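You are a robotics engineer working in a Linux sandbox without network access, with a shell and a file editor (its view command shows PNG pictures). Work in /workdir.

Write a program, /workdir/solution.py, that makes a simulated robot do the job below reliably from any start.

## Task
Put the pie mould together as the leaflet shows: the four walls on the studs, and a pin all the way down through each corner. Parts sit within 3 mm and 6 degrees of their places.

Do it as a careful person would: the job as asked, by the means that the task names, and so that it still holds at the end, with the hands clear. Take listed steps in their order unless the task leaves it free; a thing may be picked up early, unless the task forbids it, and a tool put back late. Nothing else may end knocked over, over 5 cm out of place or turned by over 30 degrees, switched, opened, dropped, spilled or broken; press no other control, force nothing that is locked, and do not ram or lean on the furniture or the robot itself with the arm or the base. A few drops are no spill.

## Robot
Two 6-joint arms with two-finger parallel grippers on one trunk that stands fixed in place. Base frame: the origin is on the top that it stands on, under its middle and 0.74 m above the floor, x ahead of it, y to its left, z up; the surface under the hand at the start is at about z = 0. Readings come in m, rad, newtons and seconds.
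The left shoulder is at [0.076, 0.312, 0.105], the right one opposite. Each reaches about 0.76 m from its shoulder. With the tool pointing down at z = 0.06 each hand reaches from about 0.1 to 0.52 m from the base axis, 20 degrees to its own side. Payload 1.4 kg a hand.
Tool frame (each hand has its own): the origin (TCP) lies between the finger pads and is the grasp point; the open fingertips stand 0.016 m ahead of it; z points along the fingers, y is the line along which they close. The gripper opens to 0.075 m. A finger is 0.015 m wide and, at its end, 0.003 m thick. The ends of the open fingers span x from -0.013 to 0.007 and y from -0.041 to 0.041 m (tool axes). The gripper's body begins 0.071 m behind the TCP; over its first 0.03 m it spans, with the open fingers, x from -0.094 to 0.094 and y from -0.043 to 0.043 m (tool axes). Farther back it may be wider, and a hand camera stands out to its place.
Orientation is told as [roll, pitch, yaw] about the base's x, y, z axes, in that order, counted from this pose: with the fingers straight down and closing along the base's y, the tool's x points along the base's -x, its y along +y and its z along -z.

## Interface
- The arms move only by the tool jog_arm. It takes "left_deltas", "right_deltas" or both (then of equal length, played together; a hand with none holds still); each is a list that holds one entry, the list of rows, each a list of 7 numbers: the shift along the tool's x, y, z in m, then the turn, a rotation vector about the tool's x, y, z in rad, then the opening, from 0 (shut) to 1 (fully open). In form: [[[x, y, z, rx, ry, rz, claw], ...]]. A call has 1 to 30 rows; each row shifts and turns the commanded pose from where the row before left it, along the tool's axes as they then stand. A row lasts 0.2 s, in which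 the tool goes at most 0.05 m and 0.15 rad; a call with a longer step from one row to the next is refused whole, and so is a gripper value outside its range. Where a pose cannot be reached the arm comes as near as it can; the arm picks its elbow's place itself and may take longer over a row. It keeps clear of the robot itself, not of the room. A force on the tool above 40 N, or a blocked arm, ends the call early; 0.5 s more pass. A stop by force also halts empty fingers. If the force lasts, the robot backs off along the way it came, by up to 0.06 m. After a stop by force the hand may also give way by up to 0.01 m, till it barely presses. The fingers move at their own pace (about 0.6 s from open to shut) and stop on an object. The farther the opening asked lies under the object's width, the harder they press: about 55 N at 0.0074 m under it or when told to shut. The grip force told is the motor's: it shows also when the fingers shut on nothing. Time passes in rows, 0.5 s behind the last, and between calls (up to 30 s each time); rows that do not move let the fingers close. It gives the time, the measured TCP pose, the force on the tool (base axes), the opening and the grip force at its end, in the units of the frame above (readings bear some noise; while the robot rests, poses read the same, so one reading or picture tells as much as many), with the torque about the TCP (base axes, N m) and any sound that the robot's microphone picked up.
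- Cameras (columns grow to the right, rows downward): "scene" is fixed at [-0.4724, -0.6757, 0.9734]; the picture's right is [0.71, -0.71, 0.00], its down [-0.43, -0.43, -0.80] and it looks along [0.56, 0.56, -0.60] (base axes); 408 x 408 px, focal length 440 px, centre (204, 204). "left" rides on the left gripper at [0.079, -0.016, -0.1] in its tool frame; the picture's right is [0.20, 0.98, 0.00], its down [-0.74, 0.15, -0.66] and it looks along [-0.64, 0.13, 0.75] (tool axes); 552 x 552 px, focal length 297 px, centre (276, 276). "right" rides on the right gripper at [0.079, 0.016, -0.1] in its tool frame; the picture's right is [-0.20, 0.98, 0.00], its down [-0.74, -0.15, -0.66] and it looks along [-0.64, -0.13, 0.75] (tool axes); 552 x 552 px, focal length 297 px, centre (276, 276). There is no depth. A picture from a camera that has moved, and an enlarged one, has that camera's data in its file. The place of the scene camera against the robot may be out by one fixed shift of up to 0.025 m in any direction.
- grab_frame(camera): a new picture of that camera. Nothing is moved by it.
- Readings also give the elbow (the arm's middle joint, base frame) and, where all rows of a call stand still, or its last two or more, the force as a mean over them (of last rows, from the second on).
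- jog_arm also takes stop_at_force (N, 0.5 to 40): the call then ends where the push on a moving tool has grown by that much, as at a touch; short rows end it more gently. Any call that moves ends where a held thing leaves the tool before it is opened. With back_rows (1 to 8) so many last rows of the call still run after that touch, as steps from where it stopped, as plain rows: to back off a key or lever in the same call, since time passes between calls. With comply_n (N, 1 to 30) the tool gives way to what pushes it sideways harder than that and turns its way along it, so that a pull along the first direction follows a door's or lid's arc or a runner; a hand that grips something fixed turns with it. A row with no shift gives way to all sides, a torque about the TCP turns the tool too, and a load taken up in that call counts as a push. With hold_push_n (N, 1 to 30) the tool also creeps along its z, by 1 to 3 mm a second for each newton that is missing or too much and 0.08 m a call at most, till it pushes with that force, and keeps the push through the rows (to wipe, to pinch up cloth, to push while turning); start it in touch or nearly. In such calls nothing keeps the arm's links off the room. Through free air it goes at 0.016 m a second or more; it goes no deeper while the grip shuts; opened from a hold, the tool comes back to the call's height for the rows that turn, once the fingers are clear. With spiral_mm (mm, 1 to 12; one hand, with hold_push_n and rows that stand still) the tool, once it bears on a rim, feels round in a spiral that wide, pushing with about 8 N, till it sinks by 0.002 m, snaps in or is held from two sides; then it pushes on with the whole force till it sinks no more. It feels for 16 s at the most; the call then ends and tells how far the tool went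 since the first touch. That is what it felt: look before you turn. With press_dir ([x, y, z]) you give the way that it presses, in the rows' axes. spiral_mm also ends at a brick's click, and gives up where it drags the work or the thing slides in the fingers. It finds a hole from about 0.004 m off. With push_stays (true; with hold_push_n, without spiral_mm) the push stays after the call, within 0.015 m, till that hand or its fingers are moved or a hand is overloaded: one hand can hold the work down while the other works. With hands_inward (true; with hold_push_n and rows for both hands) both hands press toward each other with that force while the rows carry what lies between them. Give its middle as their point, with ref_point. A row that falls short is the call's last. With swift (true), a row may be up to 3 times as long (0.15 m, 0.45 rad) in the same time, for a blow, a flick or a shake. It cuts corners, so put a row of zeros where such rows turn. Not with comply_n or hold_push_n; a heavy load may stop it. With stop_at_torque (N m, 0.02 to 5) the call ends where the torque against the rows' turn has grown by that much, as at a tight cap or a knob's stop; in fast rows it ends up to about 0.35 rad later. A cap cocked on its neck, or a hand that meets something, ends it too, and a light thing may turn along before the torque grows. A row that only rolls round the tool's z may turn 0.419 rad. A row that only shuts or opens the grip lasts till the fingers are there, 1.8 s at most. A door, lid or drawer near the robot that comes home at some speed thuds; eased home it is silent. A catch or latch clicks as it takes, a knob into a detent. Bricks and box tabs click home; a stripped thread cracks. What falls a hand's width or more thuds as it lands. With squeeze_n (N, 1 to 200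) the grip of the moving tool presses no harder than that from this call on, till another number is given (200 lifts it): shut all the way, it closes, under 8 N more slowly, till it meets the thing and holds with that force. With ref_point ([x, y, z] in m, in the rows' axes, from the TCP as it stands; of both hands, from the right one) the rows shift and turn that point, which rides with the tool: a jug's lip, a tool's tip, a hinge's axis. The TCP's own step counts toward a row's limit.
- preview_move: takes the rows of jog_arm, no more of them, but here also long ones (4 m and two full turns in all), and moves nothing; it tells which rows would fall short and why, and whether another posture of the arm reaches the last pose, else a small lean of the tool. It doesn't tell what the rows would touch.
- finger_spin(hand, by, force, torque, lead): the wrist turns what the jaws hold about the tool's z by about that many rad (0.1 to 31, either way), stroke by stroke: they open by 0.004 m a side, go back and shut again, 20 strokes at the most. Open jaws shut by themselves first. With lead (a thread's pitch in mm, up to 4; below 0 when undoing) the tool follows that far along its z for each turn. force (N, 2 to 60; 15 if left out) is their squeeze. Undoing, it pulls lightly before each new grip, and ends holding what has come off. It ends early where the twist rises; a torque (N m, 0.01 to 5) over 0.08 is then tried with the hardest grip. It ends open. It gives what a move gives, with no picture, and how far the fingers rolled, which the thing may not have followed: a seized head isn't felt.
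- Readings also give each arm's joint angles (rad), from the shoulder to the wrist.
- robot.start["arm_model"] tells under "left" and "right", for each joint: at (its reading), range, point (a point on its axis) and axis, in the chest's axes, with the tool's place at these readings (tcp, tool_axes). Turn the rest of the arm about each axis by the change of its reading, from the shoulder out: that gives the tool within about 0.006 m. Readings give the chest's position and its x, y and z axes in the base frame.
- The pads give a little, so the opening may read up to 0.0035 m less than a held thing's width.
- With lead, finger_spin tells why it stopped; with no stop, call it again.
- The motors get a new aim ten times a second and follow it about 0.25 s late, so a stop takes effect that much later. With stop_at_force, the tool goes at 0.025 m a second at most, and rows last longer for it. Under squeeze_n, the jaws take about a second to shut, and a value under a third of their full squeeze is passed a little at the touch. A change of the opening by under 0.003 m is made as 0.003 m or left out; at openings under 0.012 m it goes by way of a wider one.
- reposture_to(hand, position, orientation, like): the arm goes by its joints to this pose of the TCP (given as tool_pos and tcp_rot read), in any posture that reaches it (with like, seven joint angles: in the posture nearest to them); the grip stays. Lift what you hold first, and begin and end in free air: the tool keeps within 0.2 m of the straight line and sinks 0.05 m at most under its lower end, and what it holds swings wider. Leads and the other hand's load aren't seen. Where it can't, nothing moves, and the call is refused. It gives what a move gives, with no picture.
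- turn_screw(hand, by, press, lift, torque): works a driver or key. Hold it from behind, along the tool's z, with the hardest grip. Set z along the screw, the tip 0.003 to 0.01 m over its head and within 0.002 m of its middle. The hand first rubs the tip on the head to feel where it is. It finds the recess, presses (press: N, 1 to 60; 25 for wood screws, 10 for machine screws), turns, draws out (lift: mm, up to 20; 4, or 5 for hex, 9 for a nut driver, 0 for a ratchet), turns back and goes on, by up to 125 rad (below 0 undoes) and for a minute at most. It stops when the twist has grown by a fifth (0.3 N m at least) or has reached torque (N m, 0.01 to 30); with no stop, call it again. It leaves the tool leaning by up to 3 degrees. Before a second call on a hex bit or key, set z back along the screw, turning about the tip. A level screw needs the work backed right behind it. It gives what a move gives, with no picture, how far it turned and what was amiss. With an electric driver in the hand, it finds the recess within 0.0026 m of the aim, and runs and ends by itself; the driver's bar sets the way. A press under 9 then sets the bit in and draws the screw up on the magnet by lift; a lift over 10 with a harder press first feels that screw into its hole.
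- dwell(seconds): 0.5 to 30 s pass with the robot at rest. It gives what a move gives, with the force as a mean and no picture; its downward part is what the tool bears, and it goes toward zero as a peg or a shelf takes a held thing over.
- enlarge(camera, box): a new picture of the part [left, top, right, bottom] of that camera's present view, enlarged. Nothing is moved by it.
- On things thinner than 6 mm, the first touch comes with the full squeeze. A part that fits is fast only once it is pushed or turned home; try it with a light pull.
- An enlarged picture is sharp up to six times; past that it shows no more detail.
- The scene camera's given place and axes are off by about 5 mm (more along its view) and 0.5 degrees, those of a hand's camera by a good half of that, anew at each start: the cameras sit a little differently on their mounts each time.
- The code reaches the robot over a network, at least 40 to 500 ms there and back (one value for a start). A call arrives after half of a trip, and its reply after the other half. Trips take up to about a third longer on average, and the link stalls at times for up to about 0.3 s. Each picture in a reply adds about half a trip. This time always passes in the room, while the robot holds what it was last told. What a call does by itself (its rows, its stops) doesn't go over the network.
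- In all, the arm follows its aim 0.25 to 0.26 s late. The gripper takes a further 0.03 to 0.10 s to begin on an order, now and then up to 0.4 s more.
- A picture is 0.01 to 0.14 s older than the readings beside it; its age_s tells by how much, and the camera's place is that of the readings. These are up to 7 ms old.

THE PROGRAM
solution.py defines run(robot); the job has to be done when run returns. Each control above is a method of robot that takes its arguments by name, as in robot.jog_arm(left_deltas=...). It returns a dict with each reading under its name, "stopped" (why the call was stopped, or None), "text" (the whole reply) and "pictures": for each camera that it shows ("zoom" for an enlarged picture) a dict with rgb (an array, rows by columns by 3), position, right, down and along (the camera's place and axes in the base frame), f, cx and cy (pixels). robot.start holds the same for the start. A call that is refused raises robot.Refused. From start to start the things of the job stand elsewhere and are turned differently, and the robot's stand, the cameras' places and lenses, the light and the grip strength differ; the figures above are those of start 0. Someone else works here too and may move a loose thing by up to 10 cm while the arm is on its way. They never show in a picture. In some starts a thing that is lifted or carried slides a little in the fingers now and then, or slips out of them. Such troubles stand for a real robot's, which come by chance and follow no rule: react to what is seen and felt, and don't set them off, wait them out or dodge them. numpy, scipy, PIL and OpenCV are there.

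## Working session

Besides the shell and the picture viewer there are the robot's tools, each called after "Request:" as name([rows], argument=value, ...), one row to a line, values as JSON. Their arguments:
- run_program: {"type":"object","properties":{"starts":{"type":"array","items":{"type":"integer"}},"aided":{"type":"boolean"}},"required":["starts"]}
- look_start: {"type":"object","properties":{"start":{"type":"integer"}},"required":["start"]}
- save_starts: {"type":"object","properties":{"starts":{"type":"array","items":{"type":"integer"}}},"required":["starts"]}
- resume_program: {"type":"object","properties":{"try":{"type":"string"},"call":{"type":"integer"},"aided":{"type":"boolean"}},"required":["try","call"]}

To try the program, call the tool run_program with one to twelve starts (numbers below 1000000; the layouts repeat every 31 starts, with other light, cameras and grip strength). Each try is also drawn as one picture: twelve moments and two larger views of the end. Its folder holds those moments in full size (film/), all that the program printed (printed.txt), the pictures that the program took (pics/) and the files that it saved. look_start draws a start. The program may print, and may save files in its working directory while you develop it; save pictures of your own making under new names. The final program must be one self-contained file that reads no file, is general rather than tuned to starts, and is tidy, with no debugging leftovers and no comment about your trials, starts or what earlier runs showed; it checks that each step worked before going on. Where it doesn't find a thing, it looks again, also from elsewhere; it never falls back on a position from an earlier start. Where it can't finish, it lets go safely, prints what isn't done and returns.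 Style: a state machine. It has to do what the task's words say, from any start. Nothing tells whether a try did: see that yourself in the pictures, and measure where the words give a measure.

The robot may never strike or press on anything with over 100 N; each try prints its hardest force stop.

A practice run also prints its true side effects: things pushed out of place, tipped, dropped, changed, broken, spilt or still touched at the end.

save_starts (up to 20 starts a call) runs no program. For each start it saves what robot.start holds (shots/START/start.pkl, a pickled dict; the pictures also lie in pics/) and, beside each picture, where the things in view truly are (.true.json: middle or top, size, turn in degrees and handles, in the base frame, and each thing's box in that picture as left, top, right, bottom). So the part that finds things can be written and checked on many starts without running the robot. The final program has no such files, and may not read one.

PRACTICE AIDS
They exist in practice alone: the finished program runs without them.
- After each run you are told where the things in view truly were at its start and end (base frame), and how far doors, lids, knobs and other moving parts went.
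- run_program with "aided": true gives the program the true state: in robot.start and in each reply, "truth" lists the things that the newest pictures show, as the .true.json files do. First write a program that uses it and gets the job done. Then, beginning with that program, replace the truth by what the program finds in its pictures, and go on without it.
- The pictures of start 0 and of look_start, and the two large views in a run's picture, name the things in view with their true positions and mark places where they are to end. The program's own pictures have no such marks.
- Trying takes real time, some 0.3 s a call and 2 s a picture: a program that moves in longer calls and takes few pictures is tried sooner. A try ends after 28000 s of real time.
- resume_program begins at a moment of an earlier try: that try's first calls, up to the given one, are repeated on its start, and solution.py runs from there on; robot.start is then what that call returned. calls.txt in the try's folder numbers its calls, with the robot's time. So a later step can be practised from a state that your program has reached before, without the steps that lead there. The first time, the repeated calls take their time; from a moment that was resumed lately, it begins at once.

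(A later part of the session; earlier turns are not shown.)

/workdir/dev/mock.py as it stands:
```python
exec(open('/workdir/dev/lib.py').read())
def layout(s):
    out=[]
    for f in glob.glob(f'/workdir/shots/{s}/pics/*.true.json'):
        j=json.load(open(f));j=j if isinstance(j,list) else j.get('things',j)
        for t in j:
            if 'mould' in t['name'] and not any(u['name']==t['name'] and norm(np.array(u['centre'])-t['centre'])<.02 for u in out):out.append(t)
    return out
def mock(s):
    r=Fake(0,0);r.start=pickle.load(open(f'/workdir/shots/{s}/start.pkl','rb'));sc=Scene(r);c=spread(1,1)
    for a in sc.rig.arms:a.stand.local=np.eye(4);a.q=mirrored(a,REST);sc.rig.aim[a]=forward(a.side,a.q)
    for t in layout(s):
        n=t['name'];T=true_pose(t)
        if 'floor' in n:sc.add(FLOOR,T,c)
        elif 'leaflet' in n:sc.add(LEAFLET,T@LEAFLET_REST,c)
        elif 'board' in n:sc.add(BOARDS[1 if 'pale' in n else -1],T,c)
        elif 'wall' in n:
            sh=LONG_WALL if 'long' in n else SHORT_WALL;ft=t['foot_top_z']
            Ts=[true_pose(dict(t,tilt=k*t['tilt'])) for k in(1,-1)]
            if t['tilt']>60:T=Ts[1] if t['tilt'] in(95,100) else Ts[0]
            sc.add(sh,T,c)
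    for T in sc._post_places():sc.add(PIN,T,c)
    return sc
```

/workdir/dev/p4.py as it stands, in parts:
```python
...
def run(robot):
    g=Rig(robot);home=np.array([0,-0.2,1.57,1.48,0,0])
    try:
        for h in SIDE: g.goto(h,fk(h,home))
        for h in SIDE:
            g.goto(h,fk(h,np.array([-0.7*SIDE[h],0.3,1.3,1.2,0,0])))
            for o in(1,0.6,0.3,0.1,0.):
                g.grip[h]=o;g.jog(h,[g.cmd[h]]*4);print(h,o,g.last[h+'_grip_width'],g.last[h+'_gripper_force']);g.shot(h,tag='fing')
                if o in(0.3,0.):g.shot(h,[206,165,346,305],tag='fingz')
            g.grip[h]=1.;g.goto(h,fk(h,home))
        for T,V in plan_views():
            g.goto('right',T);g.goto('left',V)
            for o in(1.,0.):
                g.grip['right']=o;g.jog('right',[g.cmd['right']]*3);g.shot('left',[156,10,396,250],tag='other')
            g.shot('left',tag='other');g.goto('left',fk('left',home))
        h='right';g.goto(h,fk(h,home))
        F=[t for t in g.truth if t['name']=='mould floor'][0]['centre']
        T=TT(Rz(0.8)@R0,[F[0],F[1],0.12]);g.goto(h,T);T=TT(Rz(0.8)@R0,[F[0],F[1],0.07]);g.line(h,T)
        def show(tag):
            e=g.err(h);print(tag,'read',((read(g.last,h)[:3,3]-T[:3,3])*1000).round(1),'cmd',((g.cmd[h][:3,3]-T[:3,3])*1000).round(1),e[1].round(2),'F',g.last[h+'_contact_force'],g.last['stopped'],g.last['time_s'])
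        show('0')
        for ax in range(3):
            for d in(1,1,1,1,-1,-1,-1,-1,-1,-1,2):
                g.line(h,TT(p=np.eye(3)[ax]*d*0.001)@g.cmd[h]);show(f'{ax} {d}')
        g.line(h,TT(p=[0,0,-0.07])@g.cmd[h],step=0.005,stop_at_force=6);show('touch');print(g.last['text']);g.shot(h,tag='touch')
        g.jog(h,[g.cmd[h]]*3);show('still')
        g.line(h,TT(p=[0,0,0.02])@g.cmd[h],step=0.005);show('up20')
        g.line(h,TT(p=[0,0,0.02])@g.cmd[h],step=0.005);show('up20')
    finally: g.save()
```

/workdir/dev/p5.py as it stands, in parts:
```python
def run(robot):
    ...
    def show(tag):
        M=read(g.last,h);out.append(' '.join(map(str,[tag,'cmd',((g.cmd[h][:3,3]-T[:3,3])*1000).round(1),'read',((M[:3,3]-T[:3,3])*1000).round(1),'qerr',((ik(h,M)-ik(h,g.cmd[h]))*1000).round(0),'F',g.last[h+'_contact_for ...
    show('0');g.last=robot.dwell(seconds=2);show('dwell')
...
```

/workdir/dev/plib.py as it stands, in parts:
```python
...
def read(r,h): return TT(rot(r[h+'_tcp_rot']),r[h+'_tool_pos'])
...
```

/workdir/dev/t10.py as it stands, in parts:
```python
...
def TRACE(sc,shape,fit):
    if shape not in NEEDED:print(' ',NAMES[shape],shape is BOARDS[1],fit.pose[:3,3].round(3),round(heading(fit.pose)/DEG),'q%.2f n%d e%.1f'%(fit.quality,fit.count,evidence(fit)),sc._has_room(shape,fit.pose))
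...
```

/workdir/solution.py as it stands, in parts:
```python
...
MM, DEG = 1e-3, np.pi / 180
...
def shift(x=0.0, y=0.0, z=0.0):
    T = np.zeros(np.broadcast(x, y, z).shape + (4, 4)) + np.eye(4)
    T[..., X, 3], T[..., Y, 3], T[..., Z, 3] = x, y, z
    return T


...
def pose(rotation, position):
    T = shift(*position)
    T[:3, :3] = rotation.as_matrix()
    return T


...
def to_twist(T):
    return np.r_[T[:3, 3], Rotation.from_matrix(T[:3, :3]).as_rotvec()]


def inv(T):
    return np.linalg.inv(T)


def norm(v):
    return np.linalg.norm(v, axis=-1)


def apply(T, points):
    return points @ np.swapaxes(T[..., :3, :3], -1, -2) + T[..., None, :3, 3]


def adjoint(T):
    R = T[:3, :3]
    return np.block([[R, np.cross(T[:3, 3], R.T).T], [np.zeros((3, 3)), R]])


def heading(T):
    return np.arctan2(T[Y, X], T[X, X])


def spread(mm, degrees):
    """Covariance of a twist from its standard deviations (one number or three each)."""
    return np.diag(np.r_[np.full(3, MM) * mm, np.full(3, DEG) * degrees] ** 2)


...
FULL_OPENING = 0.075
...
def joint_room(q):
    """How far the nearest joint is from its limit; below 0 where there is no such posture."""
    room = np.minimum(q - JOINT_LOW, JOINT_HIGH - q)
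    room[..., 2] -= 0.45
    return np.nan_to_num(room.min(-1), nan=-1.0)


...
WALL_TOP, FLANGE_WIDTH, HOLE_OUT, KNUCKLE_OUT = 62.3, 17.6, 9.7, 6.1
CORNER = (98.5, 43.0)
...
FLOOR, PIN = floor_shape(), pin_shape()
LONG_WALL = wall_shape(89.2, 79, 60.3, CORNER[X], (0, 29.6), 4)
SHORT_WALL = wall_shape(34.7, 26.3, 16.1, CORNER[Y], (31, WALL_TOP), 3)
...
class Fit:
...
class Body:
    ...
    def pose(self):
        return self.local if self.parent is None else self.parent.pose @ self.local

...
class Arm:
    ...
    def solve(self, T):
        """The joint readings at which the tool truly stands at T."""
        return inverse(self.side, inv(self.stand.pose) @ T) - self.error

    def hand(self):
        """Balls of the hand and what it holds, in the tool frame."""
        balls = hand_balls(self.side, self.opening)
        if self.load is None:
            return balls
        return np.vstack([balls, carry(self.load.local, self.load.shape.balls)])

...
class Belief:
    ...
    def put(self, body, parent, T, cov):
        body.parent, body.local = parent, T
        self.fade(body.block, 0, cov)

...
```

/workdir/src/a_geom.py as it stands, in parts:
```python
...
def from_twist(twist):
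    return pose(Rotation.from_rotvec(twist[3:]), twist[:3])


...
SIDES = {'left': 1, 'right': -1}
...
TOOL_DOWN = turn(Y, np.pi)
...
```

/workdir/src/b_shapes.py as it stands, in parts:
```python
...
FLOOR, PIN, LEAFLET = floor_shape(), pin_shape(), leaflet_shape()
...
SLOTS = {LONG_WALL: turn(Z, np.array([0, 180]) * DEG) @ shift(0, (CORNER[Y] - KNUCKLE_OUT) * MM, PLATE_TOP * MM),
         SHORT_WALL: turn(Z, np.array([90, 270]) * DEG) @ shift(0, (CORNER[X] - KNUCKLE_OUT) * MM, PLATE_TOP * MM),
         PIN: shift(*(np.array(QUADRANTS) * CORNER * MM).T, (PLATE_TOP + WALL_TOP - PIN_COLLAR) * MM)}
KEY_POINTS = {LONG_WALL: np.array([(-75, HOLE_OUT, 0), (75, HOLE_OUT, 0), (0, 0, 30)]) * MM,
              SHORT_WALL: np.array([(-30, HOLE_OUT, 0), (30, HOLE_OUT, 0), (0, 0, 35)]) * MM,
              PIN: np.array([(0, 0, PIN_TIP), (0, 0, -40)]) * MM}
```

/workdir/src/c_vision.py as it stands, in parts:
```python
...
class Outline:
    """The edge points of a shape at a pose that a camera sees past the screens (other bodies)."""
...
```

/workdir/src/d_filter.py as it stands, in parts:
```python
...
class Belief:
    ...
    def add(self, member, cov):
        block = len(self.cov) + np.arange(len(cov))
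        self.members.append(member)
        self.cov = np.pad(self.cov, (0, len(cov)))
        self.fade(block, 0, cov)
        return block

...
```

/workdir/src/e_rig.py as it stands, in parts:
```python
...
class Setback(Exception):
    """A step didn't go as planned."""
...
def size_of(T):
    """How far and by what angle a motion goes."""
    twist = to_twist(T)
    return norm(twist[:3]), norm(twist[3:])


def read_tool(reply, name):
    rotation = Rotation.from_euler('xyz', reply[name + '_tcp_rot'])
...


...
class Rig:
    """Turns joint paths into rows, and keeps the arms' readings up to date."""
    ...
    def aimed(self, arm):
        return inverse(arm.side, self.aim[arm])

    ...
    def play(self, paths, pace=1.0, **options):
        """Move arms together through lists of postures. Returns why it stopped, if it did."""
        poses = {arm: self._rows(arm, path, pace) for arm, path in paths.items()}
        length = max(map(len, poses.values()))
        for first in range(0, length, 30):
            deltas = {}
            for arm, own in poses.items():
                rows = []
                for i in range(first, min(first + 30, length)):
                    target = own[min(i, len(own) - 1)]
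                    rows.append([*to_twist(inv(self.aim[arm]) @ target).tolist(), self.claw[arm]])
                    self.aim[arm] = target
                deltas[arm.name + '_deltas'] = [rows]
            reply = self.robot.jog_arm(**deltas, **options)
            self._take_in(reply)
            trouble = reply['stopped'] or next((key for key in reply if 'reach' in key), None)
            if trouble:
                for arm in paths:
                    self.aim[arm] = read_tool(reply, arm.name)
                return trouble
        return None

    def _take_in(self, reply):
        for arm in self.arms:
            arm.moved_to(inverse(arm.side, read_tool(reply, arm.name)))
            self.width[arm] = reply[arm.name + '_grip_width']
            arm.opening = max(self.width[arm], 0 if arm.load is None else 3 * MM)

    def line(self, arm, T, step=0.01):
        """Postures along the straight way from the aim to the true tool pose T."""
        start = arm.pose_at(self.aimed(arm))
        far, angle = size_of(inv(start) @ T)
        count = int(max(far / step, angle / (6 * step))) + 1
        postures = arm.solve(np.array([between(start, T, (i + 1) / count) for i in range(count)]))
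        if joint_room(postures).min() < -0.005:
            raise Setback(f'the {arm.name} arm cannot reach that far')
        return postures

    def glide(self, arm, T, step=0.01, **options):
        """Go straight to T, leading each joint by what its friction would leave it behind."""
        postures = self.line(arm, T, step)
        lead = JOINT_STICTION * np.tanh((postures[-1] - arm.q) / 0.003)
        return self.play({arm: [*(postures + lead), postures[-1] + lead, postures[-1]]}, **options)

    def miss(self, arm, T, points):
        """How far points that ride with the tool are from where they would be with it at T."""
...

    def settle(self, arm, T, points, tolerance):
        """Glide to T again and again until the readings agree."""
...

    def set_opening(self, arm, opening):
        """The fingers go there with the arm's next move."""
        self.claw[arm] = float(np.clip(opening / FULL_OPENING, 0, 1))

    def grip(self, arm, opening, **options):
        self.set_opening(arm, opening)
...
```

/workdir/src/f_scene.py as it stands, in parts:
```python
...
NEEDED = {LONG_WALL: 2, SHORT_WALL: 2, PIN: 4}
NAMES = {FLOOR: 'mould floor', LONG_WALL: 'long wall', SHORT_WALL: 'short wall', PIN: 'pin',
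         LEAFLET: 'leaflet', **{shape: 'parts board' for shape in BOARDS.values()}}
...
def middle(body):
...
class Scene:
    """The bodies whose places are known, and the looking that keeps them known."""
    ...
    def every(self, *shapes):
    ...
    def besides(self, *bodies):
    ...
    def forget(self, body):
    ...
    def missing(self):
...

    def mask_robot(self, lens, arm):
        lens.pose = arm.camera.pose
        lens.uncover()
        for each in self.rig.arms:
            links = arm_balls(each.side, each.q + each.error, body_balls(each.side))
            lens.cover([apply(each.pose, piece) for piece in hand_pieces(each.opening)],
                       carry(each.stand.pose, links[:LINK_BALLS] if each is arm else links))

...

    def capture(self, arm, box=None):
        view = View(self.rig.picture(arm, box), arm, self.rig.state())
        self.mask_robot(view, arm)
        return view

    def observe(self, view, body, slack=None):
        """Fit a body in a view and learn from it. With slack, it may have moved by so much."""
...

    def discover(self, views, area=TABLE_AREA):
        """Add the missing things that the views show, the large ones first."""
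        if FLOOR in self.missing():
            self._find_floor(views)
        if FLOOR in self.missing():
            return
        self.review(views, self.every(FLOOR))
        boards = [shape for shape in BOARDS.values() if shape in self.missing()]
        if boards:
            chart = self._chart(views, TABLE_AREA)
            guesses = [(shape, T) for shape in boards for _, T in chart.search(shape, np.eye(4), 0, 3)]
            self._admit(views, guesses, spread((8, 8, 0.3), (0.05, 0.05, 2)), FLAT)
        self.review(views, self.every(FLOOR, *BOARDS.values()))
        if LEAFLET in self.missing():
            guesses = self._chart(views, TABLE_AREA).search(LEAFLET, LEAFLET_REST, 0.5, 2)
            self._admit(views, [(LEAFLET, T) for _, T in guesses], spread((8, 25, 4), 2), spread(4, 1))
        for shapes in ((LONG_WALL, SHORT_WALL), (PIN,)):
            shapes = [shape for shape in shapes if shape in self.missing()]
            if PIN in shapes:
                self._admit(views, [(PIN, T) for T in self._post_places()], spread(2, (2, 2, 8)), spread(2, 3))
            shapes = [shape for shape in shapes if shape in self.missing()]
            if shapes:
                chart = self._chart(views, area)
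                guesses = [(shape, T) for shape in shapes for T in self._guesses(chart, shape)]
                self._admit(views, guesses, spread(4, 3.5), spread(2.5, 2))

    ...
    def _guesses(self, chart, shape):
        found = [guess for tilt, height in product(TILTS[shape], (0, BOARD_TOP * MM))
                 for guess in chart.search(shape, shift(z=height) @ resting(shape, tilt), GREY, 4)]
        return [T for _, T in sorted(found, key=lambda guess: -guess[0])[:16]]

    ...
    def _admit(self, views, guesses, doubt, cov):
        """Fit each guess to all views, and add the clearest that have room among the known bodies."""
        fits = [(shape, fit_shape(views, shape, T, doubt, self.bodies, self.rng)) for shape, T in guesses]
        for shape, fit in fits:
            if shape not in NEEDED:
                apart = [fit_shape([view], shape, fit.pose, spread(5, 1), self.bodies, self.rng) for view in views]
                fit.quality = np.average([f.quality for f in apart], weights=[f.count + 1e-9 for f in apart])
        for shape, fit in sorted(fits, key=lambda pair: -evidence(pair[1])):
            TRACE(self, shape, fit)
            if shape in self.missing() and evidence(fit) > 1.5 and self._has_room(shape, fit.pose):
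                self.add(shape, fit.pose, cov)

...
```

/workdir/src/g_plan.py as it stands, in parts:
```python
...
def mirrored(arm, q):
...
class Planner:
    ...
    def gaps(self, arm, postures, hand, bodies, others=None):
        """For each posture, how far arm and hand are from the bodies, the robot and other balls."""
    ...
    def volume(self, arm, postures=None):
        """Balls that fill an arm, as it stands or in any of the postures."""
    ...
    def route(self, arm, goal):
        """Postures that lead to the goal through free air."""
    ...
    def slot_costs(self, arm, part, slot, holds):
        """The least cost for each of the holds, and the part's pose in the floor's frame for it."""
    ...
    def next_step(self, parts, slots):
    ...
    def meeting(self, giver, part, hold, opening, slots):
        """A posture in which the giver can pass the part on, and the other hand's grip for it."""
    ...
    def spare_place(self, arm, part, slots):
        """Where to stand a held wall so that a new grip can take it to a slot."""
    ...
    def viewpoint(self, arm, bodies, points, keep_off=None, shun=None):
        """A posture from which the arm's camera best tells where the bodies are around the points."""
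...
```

```bash
cd /workdir; df -h . | tail -1; cat > src/h_job.py <<'E'


# ------------------------------------------------------------------ the job, as a state machine

SURVEY = np.array([(-0.8, -0.25, 1.75, 1.45, 0.0, 0.0), (-0.03, -0.22, 1.63, 1.4, 0.76, -1.82),
                   (0.79, -0.56, 2.08, 1.47, 0.76, -1.83), (0.95, -0.2, 1.76, 1.49, 0.61, -1.37),
                   (0.01, -0.29, 1.7, 1.48, -0.69, 1.58), (-0.31, -0.06, 1.67, 1.46, -0.69, 1.86),
                   (-0.92, -0.36, 1.52, 1.47, -0.32, 1.81)])
NUDGED, SLID = spread(8, 6), spread(3, 4)
# Heights over its place at which a part is lined up by eye on its way down.
PAUSES = {LONG_WALL: (0.018,), SHORT_WALL: (0.04, 0.016), PIN: (0.06,)}
PRESS, MOST_SETBACKS = 0.003, 20


class Job:
    def __init__(self, robot):
        self.scene = Scene(robot)
        self.rig, self.belief, self.planner = self.scene.rig, self.scene.belief, Planner(self.scene)
        self.step, self.surveys = None, 0

    def run(self):
        state, setbacks = self.survey, 0
        while state:
            try:
                state = state()
            except (Setback, self.rig.robot.Refused) as trouble:
                print(f'Setback in {state.__name__}: {trouble}.')
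                setbacks += 1
                state = self.recover if setbacks < MOST_SETBACKS else None

    # States: each returns the next one.

    def survey(self):
        """Look over the whole table with both hands' cameras."""
        arms, views = self.rig.arms, []
        if self.scene.bodies:
            for arm in arms:
                self.park(arm)
        else:
            self.rig.play({arm: [arm.q - (0, 0.3, 0, 0, 0, 0)] for arm in arms})
        for arm in arms:
            self.rig.set_opening(arm, 0)
        for q in SURVEY:
            q = q - self.scene.rng.uniform(0, min(self.surveys, 1), 6) * (0.2, 0.1, 0.1, 0.1, 0.2, 0.15) * np.sign(q) ** (0, 0, 0, 0, 0, 1)
            self.rig.play({arm: [mirrored(arm, q)] for arm in arms})
            views += [self.scene.capture(arm) for arm in arms]
        self.surveys += 1
        self.rig.play({arm: [mirrored(arm, REST)] for arm in arms})
        self.scene.discover(views)
        if self.scene.missing():
            raise Setback('not found: ' + ', '.join(NAMES[shape] for shape in self.scene.missing()))
        return self.choose

    def choose(self):
        """Take the leaflet's steps in their order."""
        if self.scene.missing():
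            return self.survey
        for shape in NEEDED:
            parts = [part for part in self.scene.every(shape) if part.slot is None]
            if parts:
                self.step = self.planner.next_step(parts, self.scene.free_slots(shape))
                return self.fetch
        return self.finish

    def fetch(self):
        arm, part, slot = self.step.arm, self.step.part, self.step.slot
        self.rig.set_opening(arm, 0)
        self.confirm(arm, part, NUDGED)
        self.step = self.planner.next_step([part], [slot])
        if self.step.arm is not arm:
            self.park(arm)
            arm = self.step.arm
        self.grasp(arm, part, self.step.grip)
        self.take(arm, part, self.step.grip)
        self.rig.glide(arm, shift(z=LIFT) @ arm.pose)
        self.check_hold(arm)
        return self.carry

    def carry(self):
        """Decide what the hand can do with the part as it holds it."""
        arm, part = self.step.arm, self.step.part
        if not self.step.grip.upright:
            return self.hand_over
        options = []
        for slot in self.scene.free_slots(part.shape):
            costs, places = self.planner.slot_costs(arm, part, slot, inv(part.local)[None])
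            options.append((costs[0] + 5 * (slot != self.step.slot), slot, places[0]))
        cost, slot, self.place = min(options, key=lambda option: option[0])
        if cost == np.inf or (slot != self.step.slot and part.shape is not PIN and cost > DETOUR):
            return self.set_aside
        self.step.slot = slot
        return self.fit

    def hand_over(self):
        giver, part = self.step.arm, self.step.part
        taker = self.rig.other(giver)
        _, posture, grip = self.planner.meeting(giver, part, inv(part.local), giver.opening, [self.step.slot])
        if grip is None:
            raise Setback('the hands cannot meet')
        self.park(taker)
        self.travel(giver, posture)
        self.rig.set_opening(taker, 0)
        self.confirm(taker, part, SLID)
        self.grasp(taker, part, grip)
        giver.load = None
        self.take(taker, part, grip)
        self.rig.grip(giver, giver.opening + 0.016)
        self.rig.glide(giver, giver.pose @ shift(z=-STAND_OFF))
        self.step.arm, self.step.grip = taker, grip
        self.park(giver)
        self.check_hold(taker)
        return self.carry

    def set_aside(self):
        """Stand the wall on a free spot, to take it anew."""
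        arm, part = self.step.arm, self.step.part
        place = self.planner.spare_place(arm, part, [self.step.slot])
        self.travel(arm, arm.solve(shift(z=HOVER[part.shape]) @ place @ inv(part.local)))
        self.check_hold(arm)
        self.confirm(self.rig.other(arm), part, SLID)
        self.rig.settle(arm, shift(z=0.01) @ place @ inv(part.local), apply(part.local, KEY_POINTS[part.shape]), 1.5 * MM)
        self.rig.glide(arm, shift(z=-PRESS) @ place @ inv(part.local), 0.004)
        self.release(arm, None, place)
        return self.choose

    def fit(self):
        """Line the part up over its place, watched by both cameras, and lower it."""
        arm, part, floor = self.step.arm, self.step.part, self.scene.floor
        helper, keys = self.rig.other(arm), KEY_POINTS[part.shape]
        guides = [floor] + self.scene.neighbours(part.shape, self.place)

        def tool(height):
            return floor.pose @ shift(*self.scene.lead_in(part.shape, self.place, height), height) @ self.place @ inv(part.local)

        def look_both():
            fits = [self.look(each, guides + [part], apply(part.pose, keys)) for each in (helper, arm)]
            for body in (floor, part):
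                if not any(fit[body].seen for fit in fits) and sum(fit[body].count for fit in fits) > 40:
                    raise Setback(f'the {NAMES[body.shape]} is not where it should be')

        self.travel(arm, arm.solve(tool(HOVER[part.shape])))
        self.look(arm, guides + [part])
        self.rig.glide(arm, tool(PAUSES[part.shape][0] + 0.004))
        self.rig.set_opening(helper, 0)
        self.watch(helper, guides + [part], apply(part.pose, keys), arm.solve(np.array([tool(0), tool(0.04), tool(0) @ shift(z=-STAND_OFF)])))
        for height in PAUSES[part.shape]:
            for _ in range(4):
                self.rig.settle(arm, tool(height), apply(part.local, keys), 0.6 * MM)
                look_both()
                if norm(self.rig.miss(arm, tool(height), apply(part.local, keys))[:, :2]).max() < 0.8 * MM:
                    break
        self.rig.glide(arm, tool(-PRESS), 0.004)
        look_both()
        if self.scene.slot_of(part, 1.5) is None:
            raise Setback(f'the {NAMES[part.shape]} does not go down')
        self.release(arm, floor, inv(floor.pose) @ part.pose)
        return self.check

    def check(self):
        part = self.step.part
        helper = self.rig.other(self.step.arm)
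        fits = self.look(helper, [self.scene.floor, part], apply(part.pose, part.shape.corners))
        if not fits[part].seen or self.scene.slot_of(part) is None:
            self.confirm(helper, part, SLID, [self.scene.floor])
        part.slot = self.scene.slot_of(part)
        if part.slot is None:
            raise Setback(f'the {NAMES[part.shape]} does not sit in its place')
        return self.choose

    def recover(self):
        """Get clear of everything and find out what the hands hold."""
        for arm in self.rig.arms:
            if self.planner.gaps(arm, arm.q[None], arm.hand(), self.scene.besides(arm.load))[0] < 0.012:
                way = shift(z=0.06) @ arm.pose if arm.load else arm.pose @ shift(z=-0.04)
                if joint_room(arm.solve(way)) > 0:
                    self.rig.glide(arm, way)
        for arm in self.rig.arms:
            if arm.load:
                self.check_hold(arm)
                return self.carry
        return self.choose

    def finish(self):
        for arm in self.rig.arms:
            self.park(arm)
        print('The pie mould is put together.')

    # Moves and looks that the states share.

    def travel(self, arm, goal):
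        if joint_room(goal) < 0:
            raise Setback(f'the {arm.name} arm cannot reach that far')
        other = self.rig.other(arm)
        if other.load is None and self.planner.gaps(arm, goal[None], arm.hand(), [], self.planner.volume(other))[0] < 0.03:
            self.park(other)
        try:
            path = self.planner.route(arm, goal)
        except Setback:
            if other.load or norm(goal - mirrored(arm, REST)) < 0.01:
                raise
            self.park(other)
            path = self.planner.route(arm, goal)
        self.rig.play({arm: np.repeat(path, 2, 0)}, 0.6 if arm.load else 1.0)

    def park(self, arm):
        if norm(self.rig.aimed(arm) - mirrored(arm, REST)) > 0.05:
            self.travel(arm, mirrored(arm, REST))

    def look(self, arm, bodies, points=None, slack=SLID):
        """Take a picture, enlarged around the points, and fit the bodies in it."""
        view = self.scene.capture(arm, points)
        return {body: self.scene.observe(view, body, slack if body.slot is None else None) for body in bodies}

    def watch(self, arm, bodies, points, keep_off=None, shun=None):
        posture = self.planner.viewpoint(arm, bodies, points, keep_off, shun)
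        if posture is not None:
            self.travel(arm, posture)

    def confirm(self, arm, part, slack, guides=()):
        """Look at a part, from another side if need be; it counts as lost if it isn't there."""
        shun, bodies = None, [*guides, part]
        if self.rig.other(arm).load is None:
            self.park(self.rig.other(arm))
        for _ in range(2):
            self.watch(arm, bodies, apply(part.pose, part.shape.corners), shun=shun)
            if self.look(arm, bodies, apply(part.pose, part.shape.corners), slack)[part].seen:
                return
            shun = arm.camera.pose[:3, 3]
        for each in self.rig.arms:
            if each.load is part:
                each.load = None
                self.rig.grip(each, RELEASE)
        self.scene.forget(part)
        raise Setback(f'the {NAMES[part.shape]} is not where it was')

    def check_hold(self, arm):
        if not self.look(arm, [arm.load])[arm.load].seen:
            self.confirm(self.rig.other(arm), arm.load, NUDGED)

    def grasp(self, arm, part, grip):
        points = np.array([(0, 0, 0.016), (0.02, 0, 0), (-0.02, 0, 0)])
        self.rig.set_opening(arm, grip.opening)
        planned = part.pose @ grip.pose
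        self.travel(arm, arm.solve(planned @ shift(z=-STAND_OFF)))
        fit = self.look(arm, [part], slack=NUDGED if part.parent is None else SLID)[part]
        if fit.count > 25 and not fit.seen or norm(self.rig.miss(arm, part.pose @ grip.pose @ shift(z=-STAND_OFF), points)).max() > 0.015:
            raise Setback(f'the {NAMES[part.shape]} has moved')
        T = part.pose @ grip.pose
        self.rig.settle(arm, T @ shift(z=-0.032), points, 1.5 * MM)
        if grip.grounded:
            self.rig.glide(arm, T @ shift(z=PRESS), 0.006)
        else:
            self.rig.glide(arm, T, 0.006)
            self.rig.settle(arm, T, points, 1.2 * MM)
        self.rig.grip(arm, 0)

    def take(self, arm, part, grip):
        doubt = spread((2.5, 1.5, 4), (7, 4, 3)) if grip.grounded else spread((2.5, 1, 2.5), (3, 3, 2))
        self.belief.put(part, arm, inv(grip.pose), adjoint(grip.pose) @ doubt @ adjoint(grip.pose).T)
        arm.load = part

    def release(self, arm, parent, T):
        part, arm.load = arm.load, None
        self.belief.put(part, parent, T, spread(1.2, 2))
        self.rig.grip(arm, RELEASE)
        self.rig.glide(arm, arm.pose @ shift(z=-STAND_OFF))


def run(robot):
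    Job(robot).run()
E
python - <<'E'
s=open('/workdir/src/f_scene.py').read()
s=s.replace('''    def mask_robot(''','''    def free_slots(self, shape):
        return [slot for slot in range(NEEDED[shape]) if all(part.slot != slot for part in self.every(shape))]

    def slot_of(self, part, lenience=1.0):
        """The slot in which the part sits, if any."""
        keys = KEY_POINTS[part.shape]
        misses = apply(inv(self.floor.pose) @ part.pose, keys) - apply(SLOTS[part.shape], keys)
        slots = np.flatnonzero((norm(misses / (2.8 * MM, 2.8 * MM, 2 * MM)) < lenience).all(1))
        return int(slots[0]) if len(slots) else None

    def neighbours(self, shape, place):
        """The fitted walls that a part meets at its place."""
        walls = [wall for wall in self.every(LONG_WALL, SHORT_WALL) if wall.slot is not None and wall.shape is not shape]
        return [wall for wall in walls if shape is not PIN or (inv(wall.local) @ place)[Y, 3] > -0.01]

    def lead_in(self, shape, place, height):
        """How far beside its place a pin must aim at this height to meet the knuckles as they stand."""
        if shape is not PIN:
            return 0, 0
        offsets = []
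        for wall in self.neighbours(shape, place):
            if wall.shape is SHORT_WALL or height < 0.04:
                along, up = (CORNER[Y], WALL_TOP) if wall.shape is SHORT_WALL else (CORNER[X], 30)
                mouths = apply(wall.local, np.array([(x, KNUCKLE_OUT, up) for x in (-along, along)]) * MM)
                offsets.append(min(mouths[:, :2] - place[:2, 3], key=norm))
        return np.mean(offsets, 0)

    def mask_robot(''')
s=s.replace('''    def capture(self, arm, box=None):
''','''    def capture(self, arm, points=None):
        """A picture, enlarged around the points where they fill little of it."""
        box = None
        if points is not None:
            lens, seen = self.rig.lens(arm), apply(inv(arm.camera.pose), points)
            pixels = lens.pixels(seen)
            side = max(np.ptp(pixels, axis=0).max() + 0.09 * lens.f / seen[:, Z].mean(), lens.size / 4)
            if side < 0.75 * lens.size:
                corner = np.clip((pixels.min(0) + pixels.max(0) - side) / 2, 0, lens.size - side).astype(int)
                box = [*corner.tolist(), *(corner + int(side)).tolist()]
''')
s=s.replace("            TRACE(self, shape, fit)\n","").replace("GREY, 4)","0, 4)")
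open('/workdir/src/f_scene.py','w').write(s)
s=open('/workdir/src/e_rig.py').read()
s=s.replace('''Move arms together through lists of postures. Returns why it stopped, if it did.''','Move arms together through lists of postures.')
s=s.replace("                return trouble\n        return None\n","                raise Setback(trouble)\n")
s=s.replace("        return self.play({arm: [*(postures","        self.play({arm: [*(postures")
s=s.replace('''        self.claw[arm] = float(np.clip(opening / FULL_OPENING, 0, 1))
''','''        self.claw[arm] = float(np.clip(opening / FULL_OPENING, 0, 1))
        arm.opening = max(arm.opening, min(opening, FULL_OPENING))
''')
open('/workdir/src/e_rig.py','w').write(s)
E
cat > dev/dbg.py <<'E'


# ---- development logging
import pickle, time, traceback
LOG=open('log.txt','w');DUMP=[];CLOCK=[0.];TR={}
def log(*a):print('%6.1f'%CLOCK[0],*a,file=LOG,flush=True)
def tw(T):return ' '.join('%.1f'%v for v in to_twist(T)/[MM,MM,MM,DEG,DEG,DEG])
def nm(b):return NAMES[b.shape].replace('mould ','').replace(' wall','')+str(b.block[0]//6-8)
def key(sh):return [k for k in NAMES].index(sh)
def wrap(cls,name,after=None,before=None):
    f=getattr(cls,name)
    def g(*a,**k):
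        x=before(*a,**k) if before else None
        r=f(*a,**k)
        if after:after(r,x,*a,**k)
        return r
    g.__name__=name;setattr(cls,name,g)
def _cap(v,x,sc,arm,points=None):
    v.n=len(DUMP);DUMP.append(dict(png=cv2.imencode('.png',v.rgb)[1],f=v.f,c=v.centre+.5,free=cv2.imencode('.png',v.free)[1],arm=arm.name,state=v.state,t=CLOCK[0],obs=[]))
wrap(Scene,'capture',_cap)
def _ob0(sc,v,b,slack=None):return b.pose,v.arm.camera.pose,sc.belief.doubt(v.arm.camera,b),[(key(o.shape),o.pose) for o in sc.besides(b)]
QUIET=[False]
def _ob(f,x,sc,v,b,slack=None):
    DUMP[v.n]['obs'].append(dict(shape=key(b.shape),prior=x[0],cam=x[1],cov=x[2],screens=x[3],pose=f.pose,q=f.quality,n=f.count,slack=slack,held=isinstance(b.parent,Arm)))
    if not QUIET[0]:log('   v%d %s x%.1f %s q%.2f n%d%s d[%s]'%(v.n,v.arm.name[0],v.f/297,nm(b),f.quality,f.count,'' if f.seen else ' UNSEEN',tw(inv(x[0])@f.pose)),('hold[%s]'%tw(b.local@JOB.step.grip.pose)) if isinstance(b.parent,Arm) else '')
wrap(Scene,'observe',_ob,_ob0)
def _d1(r,x,sc,*a,**k):
    QUIET[0]=False
    for b in sc.bodies:log('   found',nm(b),middle(b).round(3),'yaw %.0f tilt %.0f'%(heading(b.pose)/DEG,np.arctan2(b.pose[2,1],b.pose[2,2])/DEG),b.slot)
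wrap(Scene,'discover',_d1,lambda *a,**k:QUIET.__setitem__(0,True))
def _ti(r,x,rig,reply):
    CLOCK[0]=reply['time_s'];rig.last=reply
    if reply['stopped']:log('   STOP',reply['stopped'])
wrap(Rig,'_take_in',_ti)
def _gl(r,x,rig,arm,T,*a,**k):log('   glide',arm.name[0],'miss',((arm.pose-T)[:3,3]*1000).round(1),'%.1fdeg'%(size_of(inv(T)@arm.pose)[1]/DEG),'F',np.round(rig.last[arm.name+'_contact_force']))
wrap(Rig,'glide',_gl)
wrap(Rig,'grip',lambda r,x,rig,arm,o,**k:log('   grip',arm.name[0],o,'->',rig.last[arm.name+'_grip_width'],rig.last[arm.name+'_gripper_force']))
wrap(Planner,'route',lambda r,x,p,arm,goal:log('   route',arm.name[0],len(r),goal.round(2)))
def _so(r,x,sc,part,*a):
    T=inv(sc.floor.pose)@part.pose;S=min(SLOTS[part.shape],key=lambda S:norm((S-T)[:3,3]));log('   slot',nm(part),r,tw(inv(S)@T))
wrap(Scene,'slot_of',_so)
def _st(name):
    def b(j):
        s=j.step;log(name.upper(),*([nm(s.part),s.arm.name,'slot',s.slot,'cost %.1f'%s.cost,'grip[%s]'%tw(s.grip.pose),s.grip.opening] if s and name in('fetch','fit','hand_over','set_aside') else []))
    return b
for _n in('survey','fetch','hand_over','set_aside','fit','check','recover','finish'):wrap(Job,_n,None,_st(_n))
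_print=print
def print(*a,**k):
    if 'file' not in k:log('PRINT',*a)
    _print(*a,**k)
def run(robot):
    global JOB
    JOB=Job(robot)
    try:JOB.run()
    except Exception:log(traceback.format_exc());_print(traceback.format_exc()[-600:])
    finally:
        log('cpu',time.process_time());pickle.dump(DUMP,open('dump.pkl','wb'))
E
cat > mk.sh <<'E'
#!/bin/bash
cd /workdir; cat src/[a-z]_*.py > solution.py; [ "$1" = final ] || cat dev/dbg.py $1 >> solution.py; python -m py_compile solution.py; python -m pyflakes solution.py 2>/dev/null | head
E
chmod +x mk.sh; sed -i 's/MOST_SETBACKS = 0.003, 20/MOST_SETBACKS = 0.003, 4/' src/h_job.py; ./mk.sh; python - <<'E'
import re
print(open('/workdir/runs/009_start1/calls.txt').read()[:600])
E
```

```text
/dev/vda        252G  2.8G   79G   4% /
1 1.3 s jog_arm
2 3.4 s jog_arm
3 3.5 s grab_frame
4 4.0 s grab_frame
5 8.7 s jog_arm
6 8.9 s grab_frame
7 9.2 s grab_frame
8 11.2 s jog_arm
9 11.3 s grab_frame
10 11.6 s grab_frame
11 13.1 s jog_arm
12 13.3 s grab_frame
13 13.6 s grab_frame
14 20.4 s jog_arm
15 20.6 s grab_frame
16 20.9 s grab_frame
17 22.8 s jog_arm
18 22.9 s grab_frame
19 23.2 s grab_frame
20 25.4 s jog_arm
21 25.6 s grab_frame
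22 25.8 s grab_frame
```

```bash
cd /workdir; cat > dev/m1.py <<'E'
exec(open('/workdir/dev/mock.py').read())
import os;os.chdir('/workdir/tmp');exec(open('/workdir/dev/dbg.py').read())
class Bot:
    class Refused(Exception):pass
    def __init__(s,n):
        s.start=pickle.load(open(f'/workdir/shots/{n}/start.pkl','rb'));s.T={h:read_tool(s.start,h) for h in SIDES};s.w={h:.075 for h in SIDES};s.t=0
    def jog_arm(s,**k):
        for h in SIDES:
            for r in k.get(h+'_deltas',[[]])[0]:
                assert norm(np.array(r[:3]))<.05 and norm(np.array(r[3:6]))<.15;s.T[h]=s.T[h]@from_twist(np.array(r[:6]));s.w[h]=r[6]*.075
        s.t+=.2*max(len(k.get(h+'_deltas',[[]])[0]) for h in SIDES)+.8;o=dict(stopped=None,time_s=s.t)
        for a in JOB.rig.arms:
            h=a.name;o.update({h+'_tool_pos':s.T[h][:3,3],h+'_tcp_rot':Rotation.from_matrix((s.T[h]@inv(TOOL_DOWN))[:3,:3]).as_euler('xyz'),h+'_grip_width':max(s.w[h],.062*bool(a.load and JOB.step.grip.grounded)),h+'_contact_force':[0,0,0],h+'_gripper_force':0})
        return o
def picture(rig,arm,box=None):return rig.robot.start['pictures'][arm.name]
Rig.picture=picture
def observe(sc,v,b,slack=None):
    n=len(Outline(v,b.shape,b.pose,sc.besides(b)).weight);log('   see',v.arm.name[0],nm(b),n);return Fit(b.pose,0,0,1,100)
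Scene.observe=observe
for n in map(int,sys.argv[1:]):
    def discover(sc,views):
        if not sc.bodies:
            for b in mock(n).bodies:sc.add(b.shape,b.pose,spread(1,1))
    Scene.discover=discover;Scene.missing=lambda sc:[] if sc.bodies else [FLOOR];log('=====',n);t0=time.time();B=Bot(n);run(B);_print(n,'sim',round(B.t),'cpu',round(time.time()-t0),'pics',len(DUMP));DUMP.clear()
E
python dev/m1.py 1 0 3; head -70 tmp/log.txt | cut -c1-150
```

```text
Setback in check: the long wall does not sit in its place.
Setback in check: the long wall does not sit in its place.
Setback in fit: the left arm has no free way.
Setback in fit: the long wall does not go down.
1 sim 153 cpu 38 pics 43
Setback in check: the long wall does not sit in its place.
Setback in check: the long wall does not sit in its place.
Setback in check: the long wall does not sit in its place.
Setback in check: the long wall does not sit in its place.
0 sim 206 cpu 24 pics 54
Setback in fit: the long wall does not go down.
Setback in fit: the long wall does not go down.
Setback in check: the long wall does not sit in its place.
Setback in check: the long wall does not sit in its place.
3 sim 132 cpu 20 pics 46
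   0.0 ===== 1
   0.0 SURVEY
  27.6 FETCH long3 right slot 1 cost 0.4 grip[-4.1 0.6 52.6 0.0 165.0 0.0] 0.034
  27.6    route r 1 [-0.06  0.15  1.59  1.26 -0.55 -2.01]
  32.6    see r long3 206
  32.6    route r 1 [0.19 0.35 1.46 1.09 0.07 0.25]
  36.6    see r long3 273
  38.2    glide r miss [0. 0. 0.] 0.0deg F [0 0 0]
  40.6    glide r miss [ 0.  0. -0.] 0.0deg F [0 0 0]
  41.8    grip r 0 -> 0.0 0
  44.2    glide r miss [-0.  0. -0.] 0.0deg F [0 0 0]
  44.2    see r long3 154
  44.2 FIT long3 right slot 1 cost 0.4 grip[-4.1 0.6 52.6 0.0 165.0 0.0] 0.034
  44.2    route r 1 [1.12 0.44 1.34 1.12 0.08 0.32]
  48.0    see r floor0 164
  48.0    see r long3 154
  49.8    glide r miss [-0.  0.  0.] 0.0deg F [0 0 0]
  49.8    route l 1 [ 0.11 -0.74  2.46  1.16  0.81 -0.77]
  54.0    glide r miss [-0.  0.  0.] 0.0deg F [0 0 0]
  54.0    see l floor0 155
  54.0    see l long3 323
  54.0    see r floor0 162
  54.0    see r long3 154
  56.4    glide r miss [-0.  0.  0.] 0.0deg F [0 0 0]
  56.4    see l floor0 204
  56.4    see l long3 239
  56.4    see r floor0 172
  56.4    see r long3 101
  56.4    slot long3 1 0.0 0.0 -3.0 0.0 0.0 -0.0
  57.6    grip r 0.02 -> 0.02 0
  60.0    glide r miss [-0.  0.  0.] 0.0deg F [0 0 0]
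  60.0 CHECK
  60.0    see l floor0 265
  60.0    see l long3 263
  60.0    slot long3 None 0.0 0.0 -3.0 0.0 0.0 -0.0
  60.0    route r 1 [-0.8  -0.5   1.85  1.45 -0.   -0.  ]
  64.4    route l 1 [-0.86 -0.25  2.1   0.8   0.01 -0.1 ]
  67.8    see l floor0 237
  67.8    see l long3 271
  67.8    slot long3 None 0.0 0.0 -3.0 0.0 0.0 -0.0
  67.8 PRINT Setback in check: the long wall does not sit in its place.
  67.8 RECOVER
  67.8 FETCH long1 left slot 0 cost 0.5 grip[0.0 0.6 52.3 180.0 0.0 0.0] 0.034
  67.8    route l 1 [-0.37 -0.19  2.16  0.91 -0.67 -1.38]
  71.6    see l long1 324
  71.6    route l 1 [-0.06  0.21  1.64  1.3   0.    1.49]
  76.6    see l long1 259
  78.2    glide l miss [0. 0. 0.] 0.0deg F [0 0 0]
  80.6    glide l miss [-0.  0.  0.] 0.0deg F [0 0 0]
  81.8    grip l 0 -> 0.0 0
  84.2    glide l miss [-0. -0.  0.] 0.0deg F [0 0 0]
  84.2    see l long1 142
  84.2 FIT long1 left slot 0 cost 0.5 grip[0.0 0.6 52.3 180.0 0.0 0.0] 0.034
  84.2    route l 3 [-0.77  0.38  1.44  1.33  0.01 -1.56]
  93.0    see l floor0 103
  93.0    see l long1 142
  94.8    glide l miss [-0.  0.  0.] 0.0deg F [0 0 0]
  94.8    route r 1 [ 0.25 -0.32  2.28  0.75 -0.85 -0.67]
 100.2    glide l miss [-0. -0.  0.] 0.0deg F [0 0 0]
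 100.2    see r floor0 259
 100.2    see r long1 293
 100.2    see l floor0 92
 100.2    see l long1 142
 102.6    glide l miss [-0. -0.  0.] 0.0deg F [0 0 0]
 102.6    see r floor0 221
 102.6    see r long1 236
 102.6    see l floor0 93
 102.6    see l long1 95
 102.6    slot long1 0 0.0 0.0 -3.0 0.0 0.0 0.0
 103.8    grip l 0.02 -> 0.02 0
```

```bash
cd /workdir; sed -i 's/self.release(arm, floor, inv(floor.pose) @ part.pose)/self.release(arm, floor, self.place)/' src/h_job.py; python - <<'E'
s=open('/workdir/dev/dbg.py').read()
s=s.replace("t=CLOCK[0],obs=[]","t=CLOCK[0],truth=TR.get('t'),obs=[]")
s=s.replace("def run(robot):\n    global JOB\n    JOB=Job(robot)",'''class Proxy:
    def __init__(s,r):s.r=r;s.start=r.start;s.Refused=r.Refused;s.n=0
    def __getattr__(s,name):
        def call(**k):
            r=getattr(s.r,name)(**k);s.n+=1;TR['t']=r.get('truth')
            if 'sound' in r.get('text','').lower() or 'hear' in r.get('text','').lower():log('   SOUND',[l for l in r['text'].splitlines() if 'sound' in l.lower() or 'hear' in l.lower()])
            return r
        return call
def run(robot):
    global JOB
    JOB=Job(Proxy(robot))''')
open('/workdir/dev/dbg.py','w').write(s)
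E
python dev/m1.py 1 0 3 2 9; ./mk.sh
```

```text
Setback in fit: the long wall does not go down.
Setback in fit: the long wall does not go down.
Setback in fit: the long wall does not go down.
Setback in fit: the short wall does not go down.
1 sim 210 cpu 31 pics 71
Setback in fit: the long wall does not go down.
Setback in fit: the long wall does not go down.
Setback in fit: the long wall does not go down.
Setback in fit: the long wall does not go down.
0 sim 159 cpu 23 pics 52
Setback in fit: the long wall does not go down.
Setback in fit: the long wall does not go down.
Setback in fit: the short wall does not go down.
Setback in fit: the pin does not go down.
3 sim 338 cpu 55 pics 96
Setback in fit: the pin does not go down.
The pie mould is put together.
2 sim 389 cpu 49 pics 99
Setback in fit: the long wall does not go down.
Setback in choose: no hand can get at the short wall.
Setback in choose: no hand can get at the short wall.
Setback in choose: no hand can get at the short wall.
9 sim 179 cpu 24 pics 52
```

```bash
cd /workdir; python - <<'E'
s=open('/workdir/src/f_scene.py').read()
s=s.replace('''        slots = np.flatnonzero((norm(misses''','''        misses[..., Z] *= np.where(misses[..., Z] < 0, 0.4, 1)
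        slots = np.flatnonzero((norm(misses''')
open('/workdir/src/f_scene.py','w').write(s)
E
python dev/m1.py 1 0 3; ./mk.sh
```

```text
The pie mould is put together.
1 sim 337 cpu 34 pics 90
The pie mould is put together.
0 sim 382 cpu 42 pics 93
The pie mould is put together.
3 sim 385 cpu 50 pics 95
```

Request:
run_program(starts=[1,7,8,16], aided=true)

```text
start 1: the program ran to its end; ended at 558 s after 323 calls; force stops 0; side effects: mould pin3 is still touched; picture: runs/010_start1/film.png
truly, at the start (base frame, m): mould floor middle [0.264, 0.038, 0.009], turned -135.0 degrees; long mould wall middle [0.376, 0.323, 0.043], turned -89.0 degrees; short mould wall middle [0.441, 0.303, 0.043], turned 60.0 degrees; long mould wall middle [0.449, -0.221, 0.043], turned 176.0 degrees; short mould wall middle [0.457, -0.371, 0.043], turned 36.0 degrees; mould pin middle [0.289, -0.312, 0.051], turned -107.0 degrees; mould pin middle [0.237, -0.349, 0.051], turned -107.0 degrees; dark mould parts board middle [0.337, -0.291, 0.021], turned -106.0 degrees; pale mould parts board middle [0.326, 0.322, 0.021], turned -89.0 degrees; mould leaflet middle [0.646, 0.298, 0.133], turned -94.0 degrees; press leaflet middle [0.135, -0.369, -0.179], turned 180.0 degrees
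truly, at the end (base frame, m): mould floor middle [0.264, 0.038, 0.009], turned -135.0 degrees; long mould wall middle [0.295, 0.007, 0.037], turned 45.0 degrees; short mould wall middle [0.192, -0.032, 0.037], turned -45.0 degrees; long mould wall middle [0.232, 0.069, 0.037], turned -135.0 degrees; short mould wall middle [0.335, 0.108, 0.037], turned 134.0 degrees; mould pin middle [0.289, -0.312, 0.051], turned -107.0 degrees; mould pin middle [0.271, -0.121, 0.102], turned -148.0 degrees; dark mould parts board middle [0.337, -0.291, 0.021], turned -106.0 degrees; pale mould parts board middle [0.326, 0.322, 0.021], turned -89.0 degrees
Setback in fit: the pin is not where it should be.
Setback in fit: the pin is not where it should be.
Setback in fit: the pin is not where it should be.
Setback in fit: the pin is not where it should be.

start 7: the program ran to its end; ended at 699 s after 317 calls; force stops 0; side effects: mould pin1 is still touched; picture: runs/010_start7/film.png
truly, at the start (base frame, m): mould floor middle [0.313, 0.062, 0.009], turned -139.0 degrees; long mould wall middle [0.294, 0.495, 0.043], turned 102.0 degrees; short mould wall middle [0.266, 0.247, 0.043], turned 148.0 degrees; mould pin middle [0.256, 0.402, 0.051], turned -82.0 degrees; mould pin middle [0.209, 0.446, 0.051], turned -82.0 degrees; long mould wall middle [0.376, -0.207, 0.043], turned 85.0 degrees; short mould wall middle [0.247, -0.242, 0.043], turned 10.0 degrees; mould pin middle [0.337, -0.246, 0.051], turned -94.0 degrees; dark mould parts board middle [0.379, -0.214, 0.021], turned -94.0 degrees; pale mould parts board middle [0.3, 0.372, 0.021], turned -82.0 degrees; mould leaflet middle [0.605, 0.424, 0.133], turned -90.0 degrees; press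 leaflet middle [0.135, -0.319, -0.179], turned 180.0 degrees
truly, at the end (base frame, m): mould floor middle [0.313, 0.062, 0.009], turned -139.0 degrees; long mould wall middle [0.284, 0.096, 0.037], turned -139.0 degrees; short mould wall middle [0.389, 0.127, 0.037], turned 129.0 degrees; mould pin middle [0.253, 0.397, 0.051], turned -81.0 degrees; mould pin middle [0.362, 0.158, 0.122], turned -134.0 degrees; long mould wall middle [0.343, 0.028, 0.037], turned 41.0 degrees; short mould wall middle [0.238, -0.005, 0.037], turned -49.0 degrees; mould pin middle [0.21, 0.029, 0.053], turned -139.0 degrees; mould pin middle [0.268, -0.036, 0.053], turned -140.0 degrees; pale mould parts board middle [0.299, 0.37, 0.021], turned -81.0 degrees; dark mould parts board middle [0.379, -0.214, 0.021], turned -94.0 degrees; mould leaflet middle [0.605, 0.424, 0.133], turned -90.0 degrees
Setback in fit: the pin does not go down.
Setback in set_aside: there is no room to stand the wall.
Setback in set_aside: there is no room to stand the wall.
Setback in set_aside: there is no room to stand the wall.

start 8: the program ran to its end; ended at 806 s after 360 calls; force stops 0; side effects: mould pin3 is still touched; picture: runs/010_start8/film.png
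truly, at the start (base frame, m): mould floor middle [0.256, 0.079, 0.009], turned 112.0 degrees; long mould wall middle [0.357, 0.447, 0.043], turned -107.0 degrees; short mould wall middle [0.4, 0.166, 0.031], turned 80.0 degrees; mould pin middle [0.278, 0.405, 0.051], turned -88.0 degrees; mould pin middle [0.236, 0.453, 0.051], turned -88.0 degrees; long mould wall middle [0.372, -0.337, 0.043], turned -164.0 degrees; short mould wall middle [0.207, -0.119, 0.043], turned -79.0 degrees; mould pin middle [0.296, -0.249, 0.051], turned -95.0 degrees; mould pin middle [0.252, -0.295, 0.051], turned -95.0 degrees; dark mould parts board middle [0.339, -0.218, 0.021], turned -95.0 degrees; pale mould parts board middle [0.319, 0.37, 0.021], turned -88.0 degrees; mould leaflet middle [0.631, 0.403, 0.133], turned -84.0 degrees
truly, at the end (base frame, m): mould floor middle [0.256, 0.079, 0.009], turned 112.0 degrees; long mould wall middle [0.296, 0.096, 0.037], turned 111.0 degrees; short mould wall middle [0.218, 0.173, 0.037], turned -158.0 degrees; mould pin middle [0.179, 0.155, 0.053], turned 112.0 degrees; mould pin middle [0.396, -0.014, 0.004], turned 9.0 degrees; long mould wall middle [0.214, 0.063, 0.037], turned -68.0 degrees; short mould wall middle [0.292, -0.013, 0.037], turned 20.0 degrees; mould pin middle [0.296, -0.249, 0.051], turned -95.0 degrees; mould pin middle [0.252, -0.017, 0.107], turned -66.0 degrees; dark mould parts board middle [0.339, -0.218, 0.021], turned -95.0 degrees; pale mould parts board middle [0.319, 0.37, 0.021], turned -88.0 degrees
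Setback in fit: the pin does not go down.
Setback in set_aside: there is no room to stand the wall.
Setback in check: the pin is not where it was.
Setback in fit: the pin does not go down.

start 16: the program ran to its end; ended at 601 s after 318 calls; force stops 0; side effects: none; picture: runs/010_start16/film.png
truly, at the start (base frame, m): mould floor middle [0.255, 0.042, 0.009], turned -83.0 degrees; long mould wall middle [0.308, 0.448, 0.043], turned -78.0 degrees; short mould wall middle [0.408, 0.203, 0.043], turned 22.0 degrees; long mould wall middle [0.459, -0.192, 0.043], turned -63.0 degrees; short mould wall middle [0.227, -0.238, 0.043], turned 92.0 degrees; dark mould parts board middle [0.331, -0.279, 0.021], turned -86.0 degrees; pale mould parts board middle [0.292, 0.323, 0.021], turned -89.0 degrees; mould leaflet middle [0.647, 0.327, 0.133], turned -80.0 degrees
truly, at the end (base frame, m): mould floor middle [0.255, 0.042, 0.009], turned -83.0 degrees; long mould wall middle [0.21, 0.037, 0.037], turned -83.0 degrees; short mould wall middle [0.267, -0.058, 0.037], turned 7.0 degrees; mould pin middle [0.325, 0.155, 0.004], turned 150.0 degrees; mould pin middle [0.199, 0.134, 0.053], turned 97.0 degrees; long mould wall middle [0.299, 0.047, 0.037], turned 97.0 degrees; short mould wall middle [0.242, 0.141, 0.037], turned -173.0 degrees; mould pin middle [0.293, -0.315, 0.051], turned -86.0 degrees; mould pin middle [0.257, -0.368, 0.051], turned -86.0 degrees; pale mould parts board middle [0.291, 0.323, 0.021], turned -89.0 degrees; mould leaflet middle [0.647, 0.327, 0.133], turned -80.0 degrees; dark mould parts board middle [0.331, -0.279, 0.021], turned -86.0 degrees
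Setback in survey: not found: short wall.
Setback in fit: the pin is not where it should be.
Setback in fit: the pin is not where it should be.
Setback in recover: the pin is not where it was.
```

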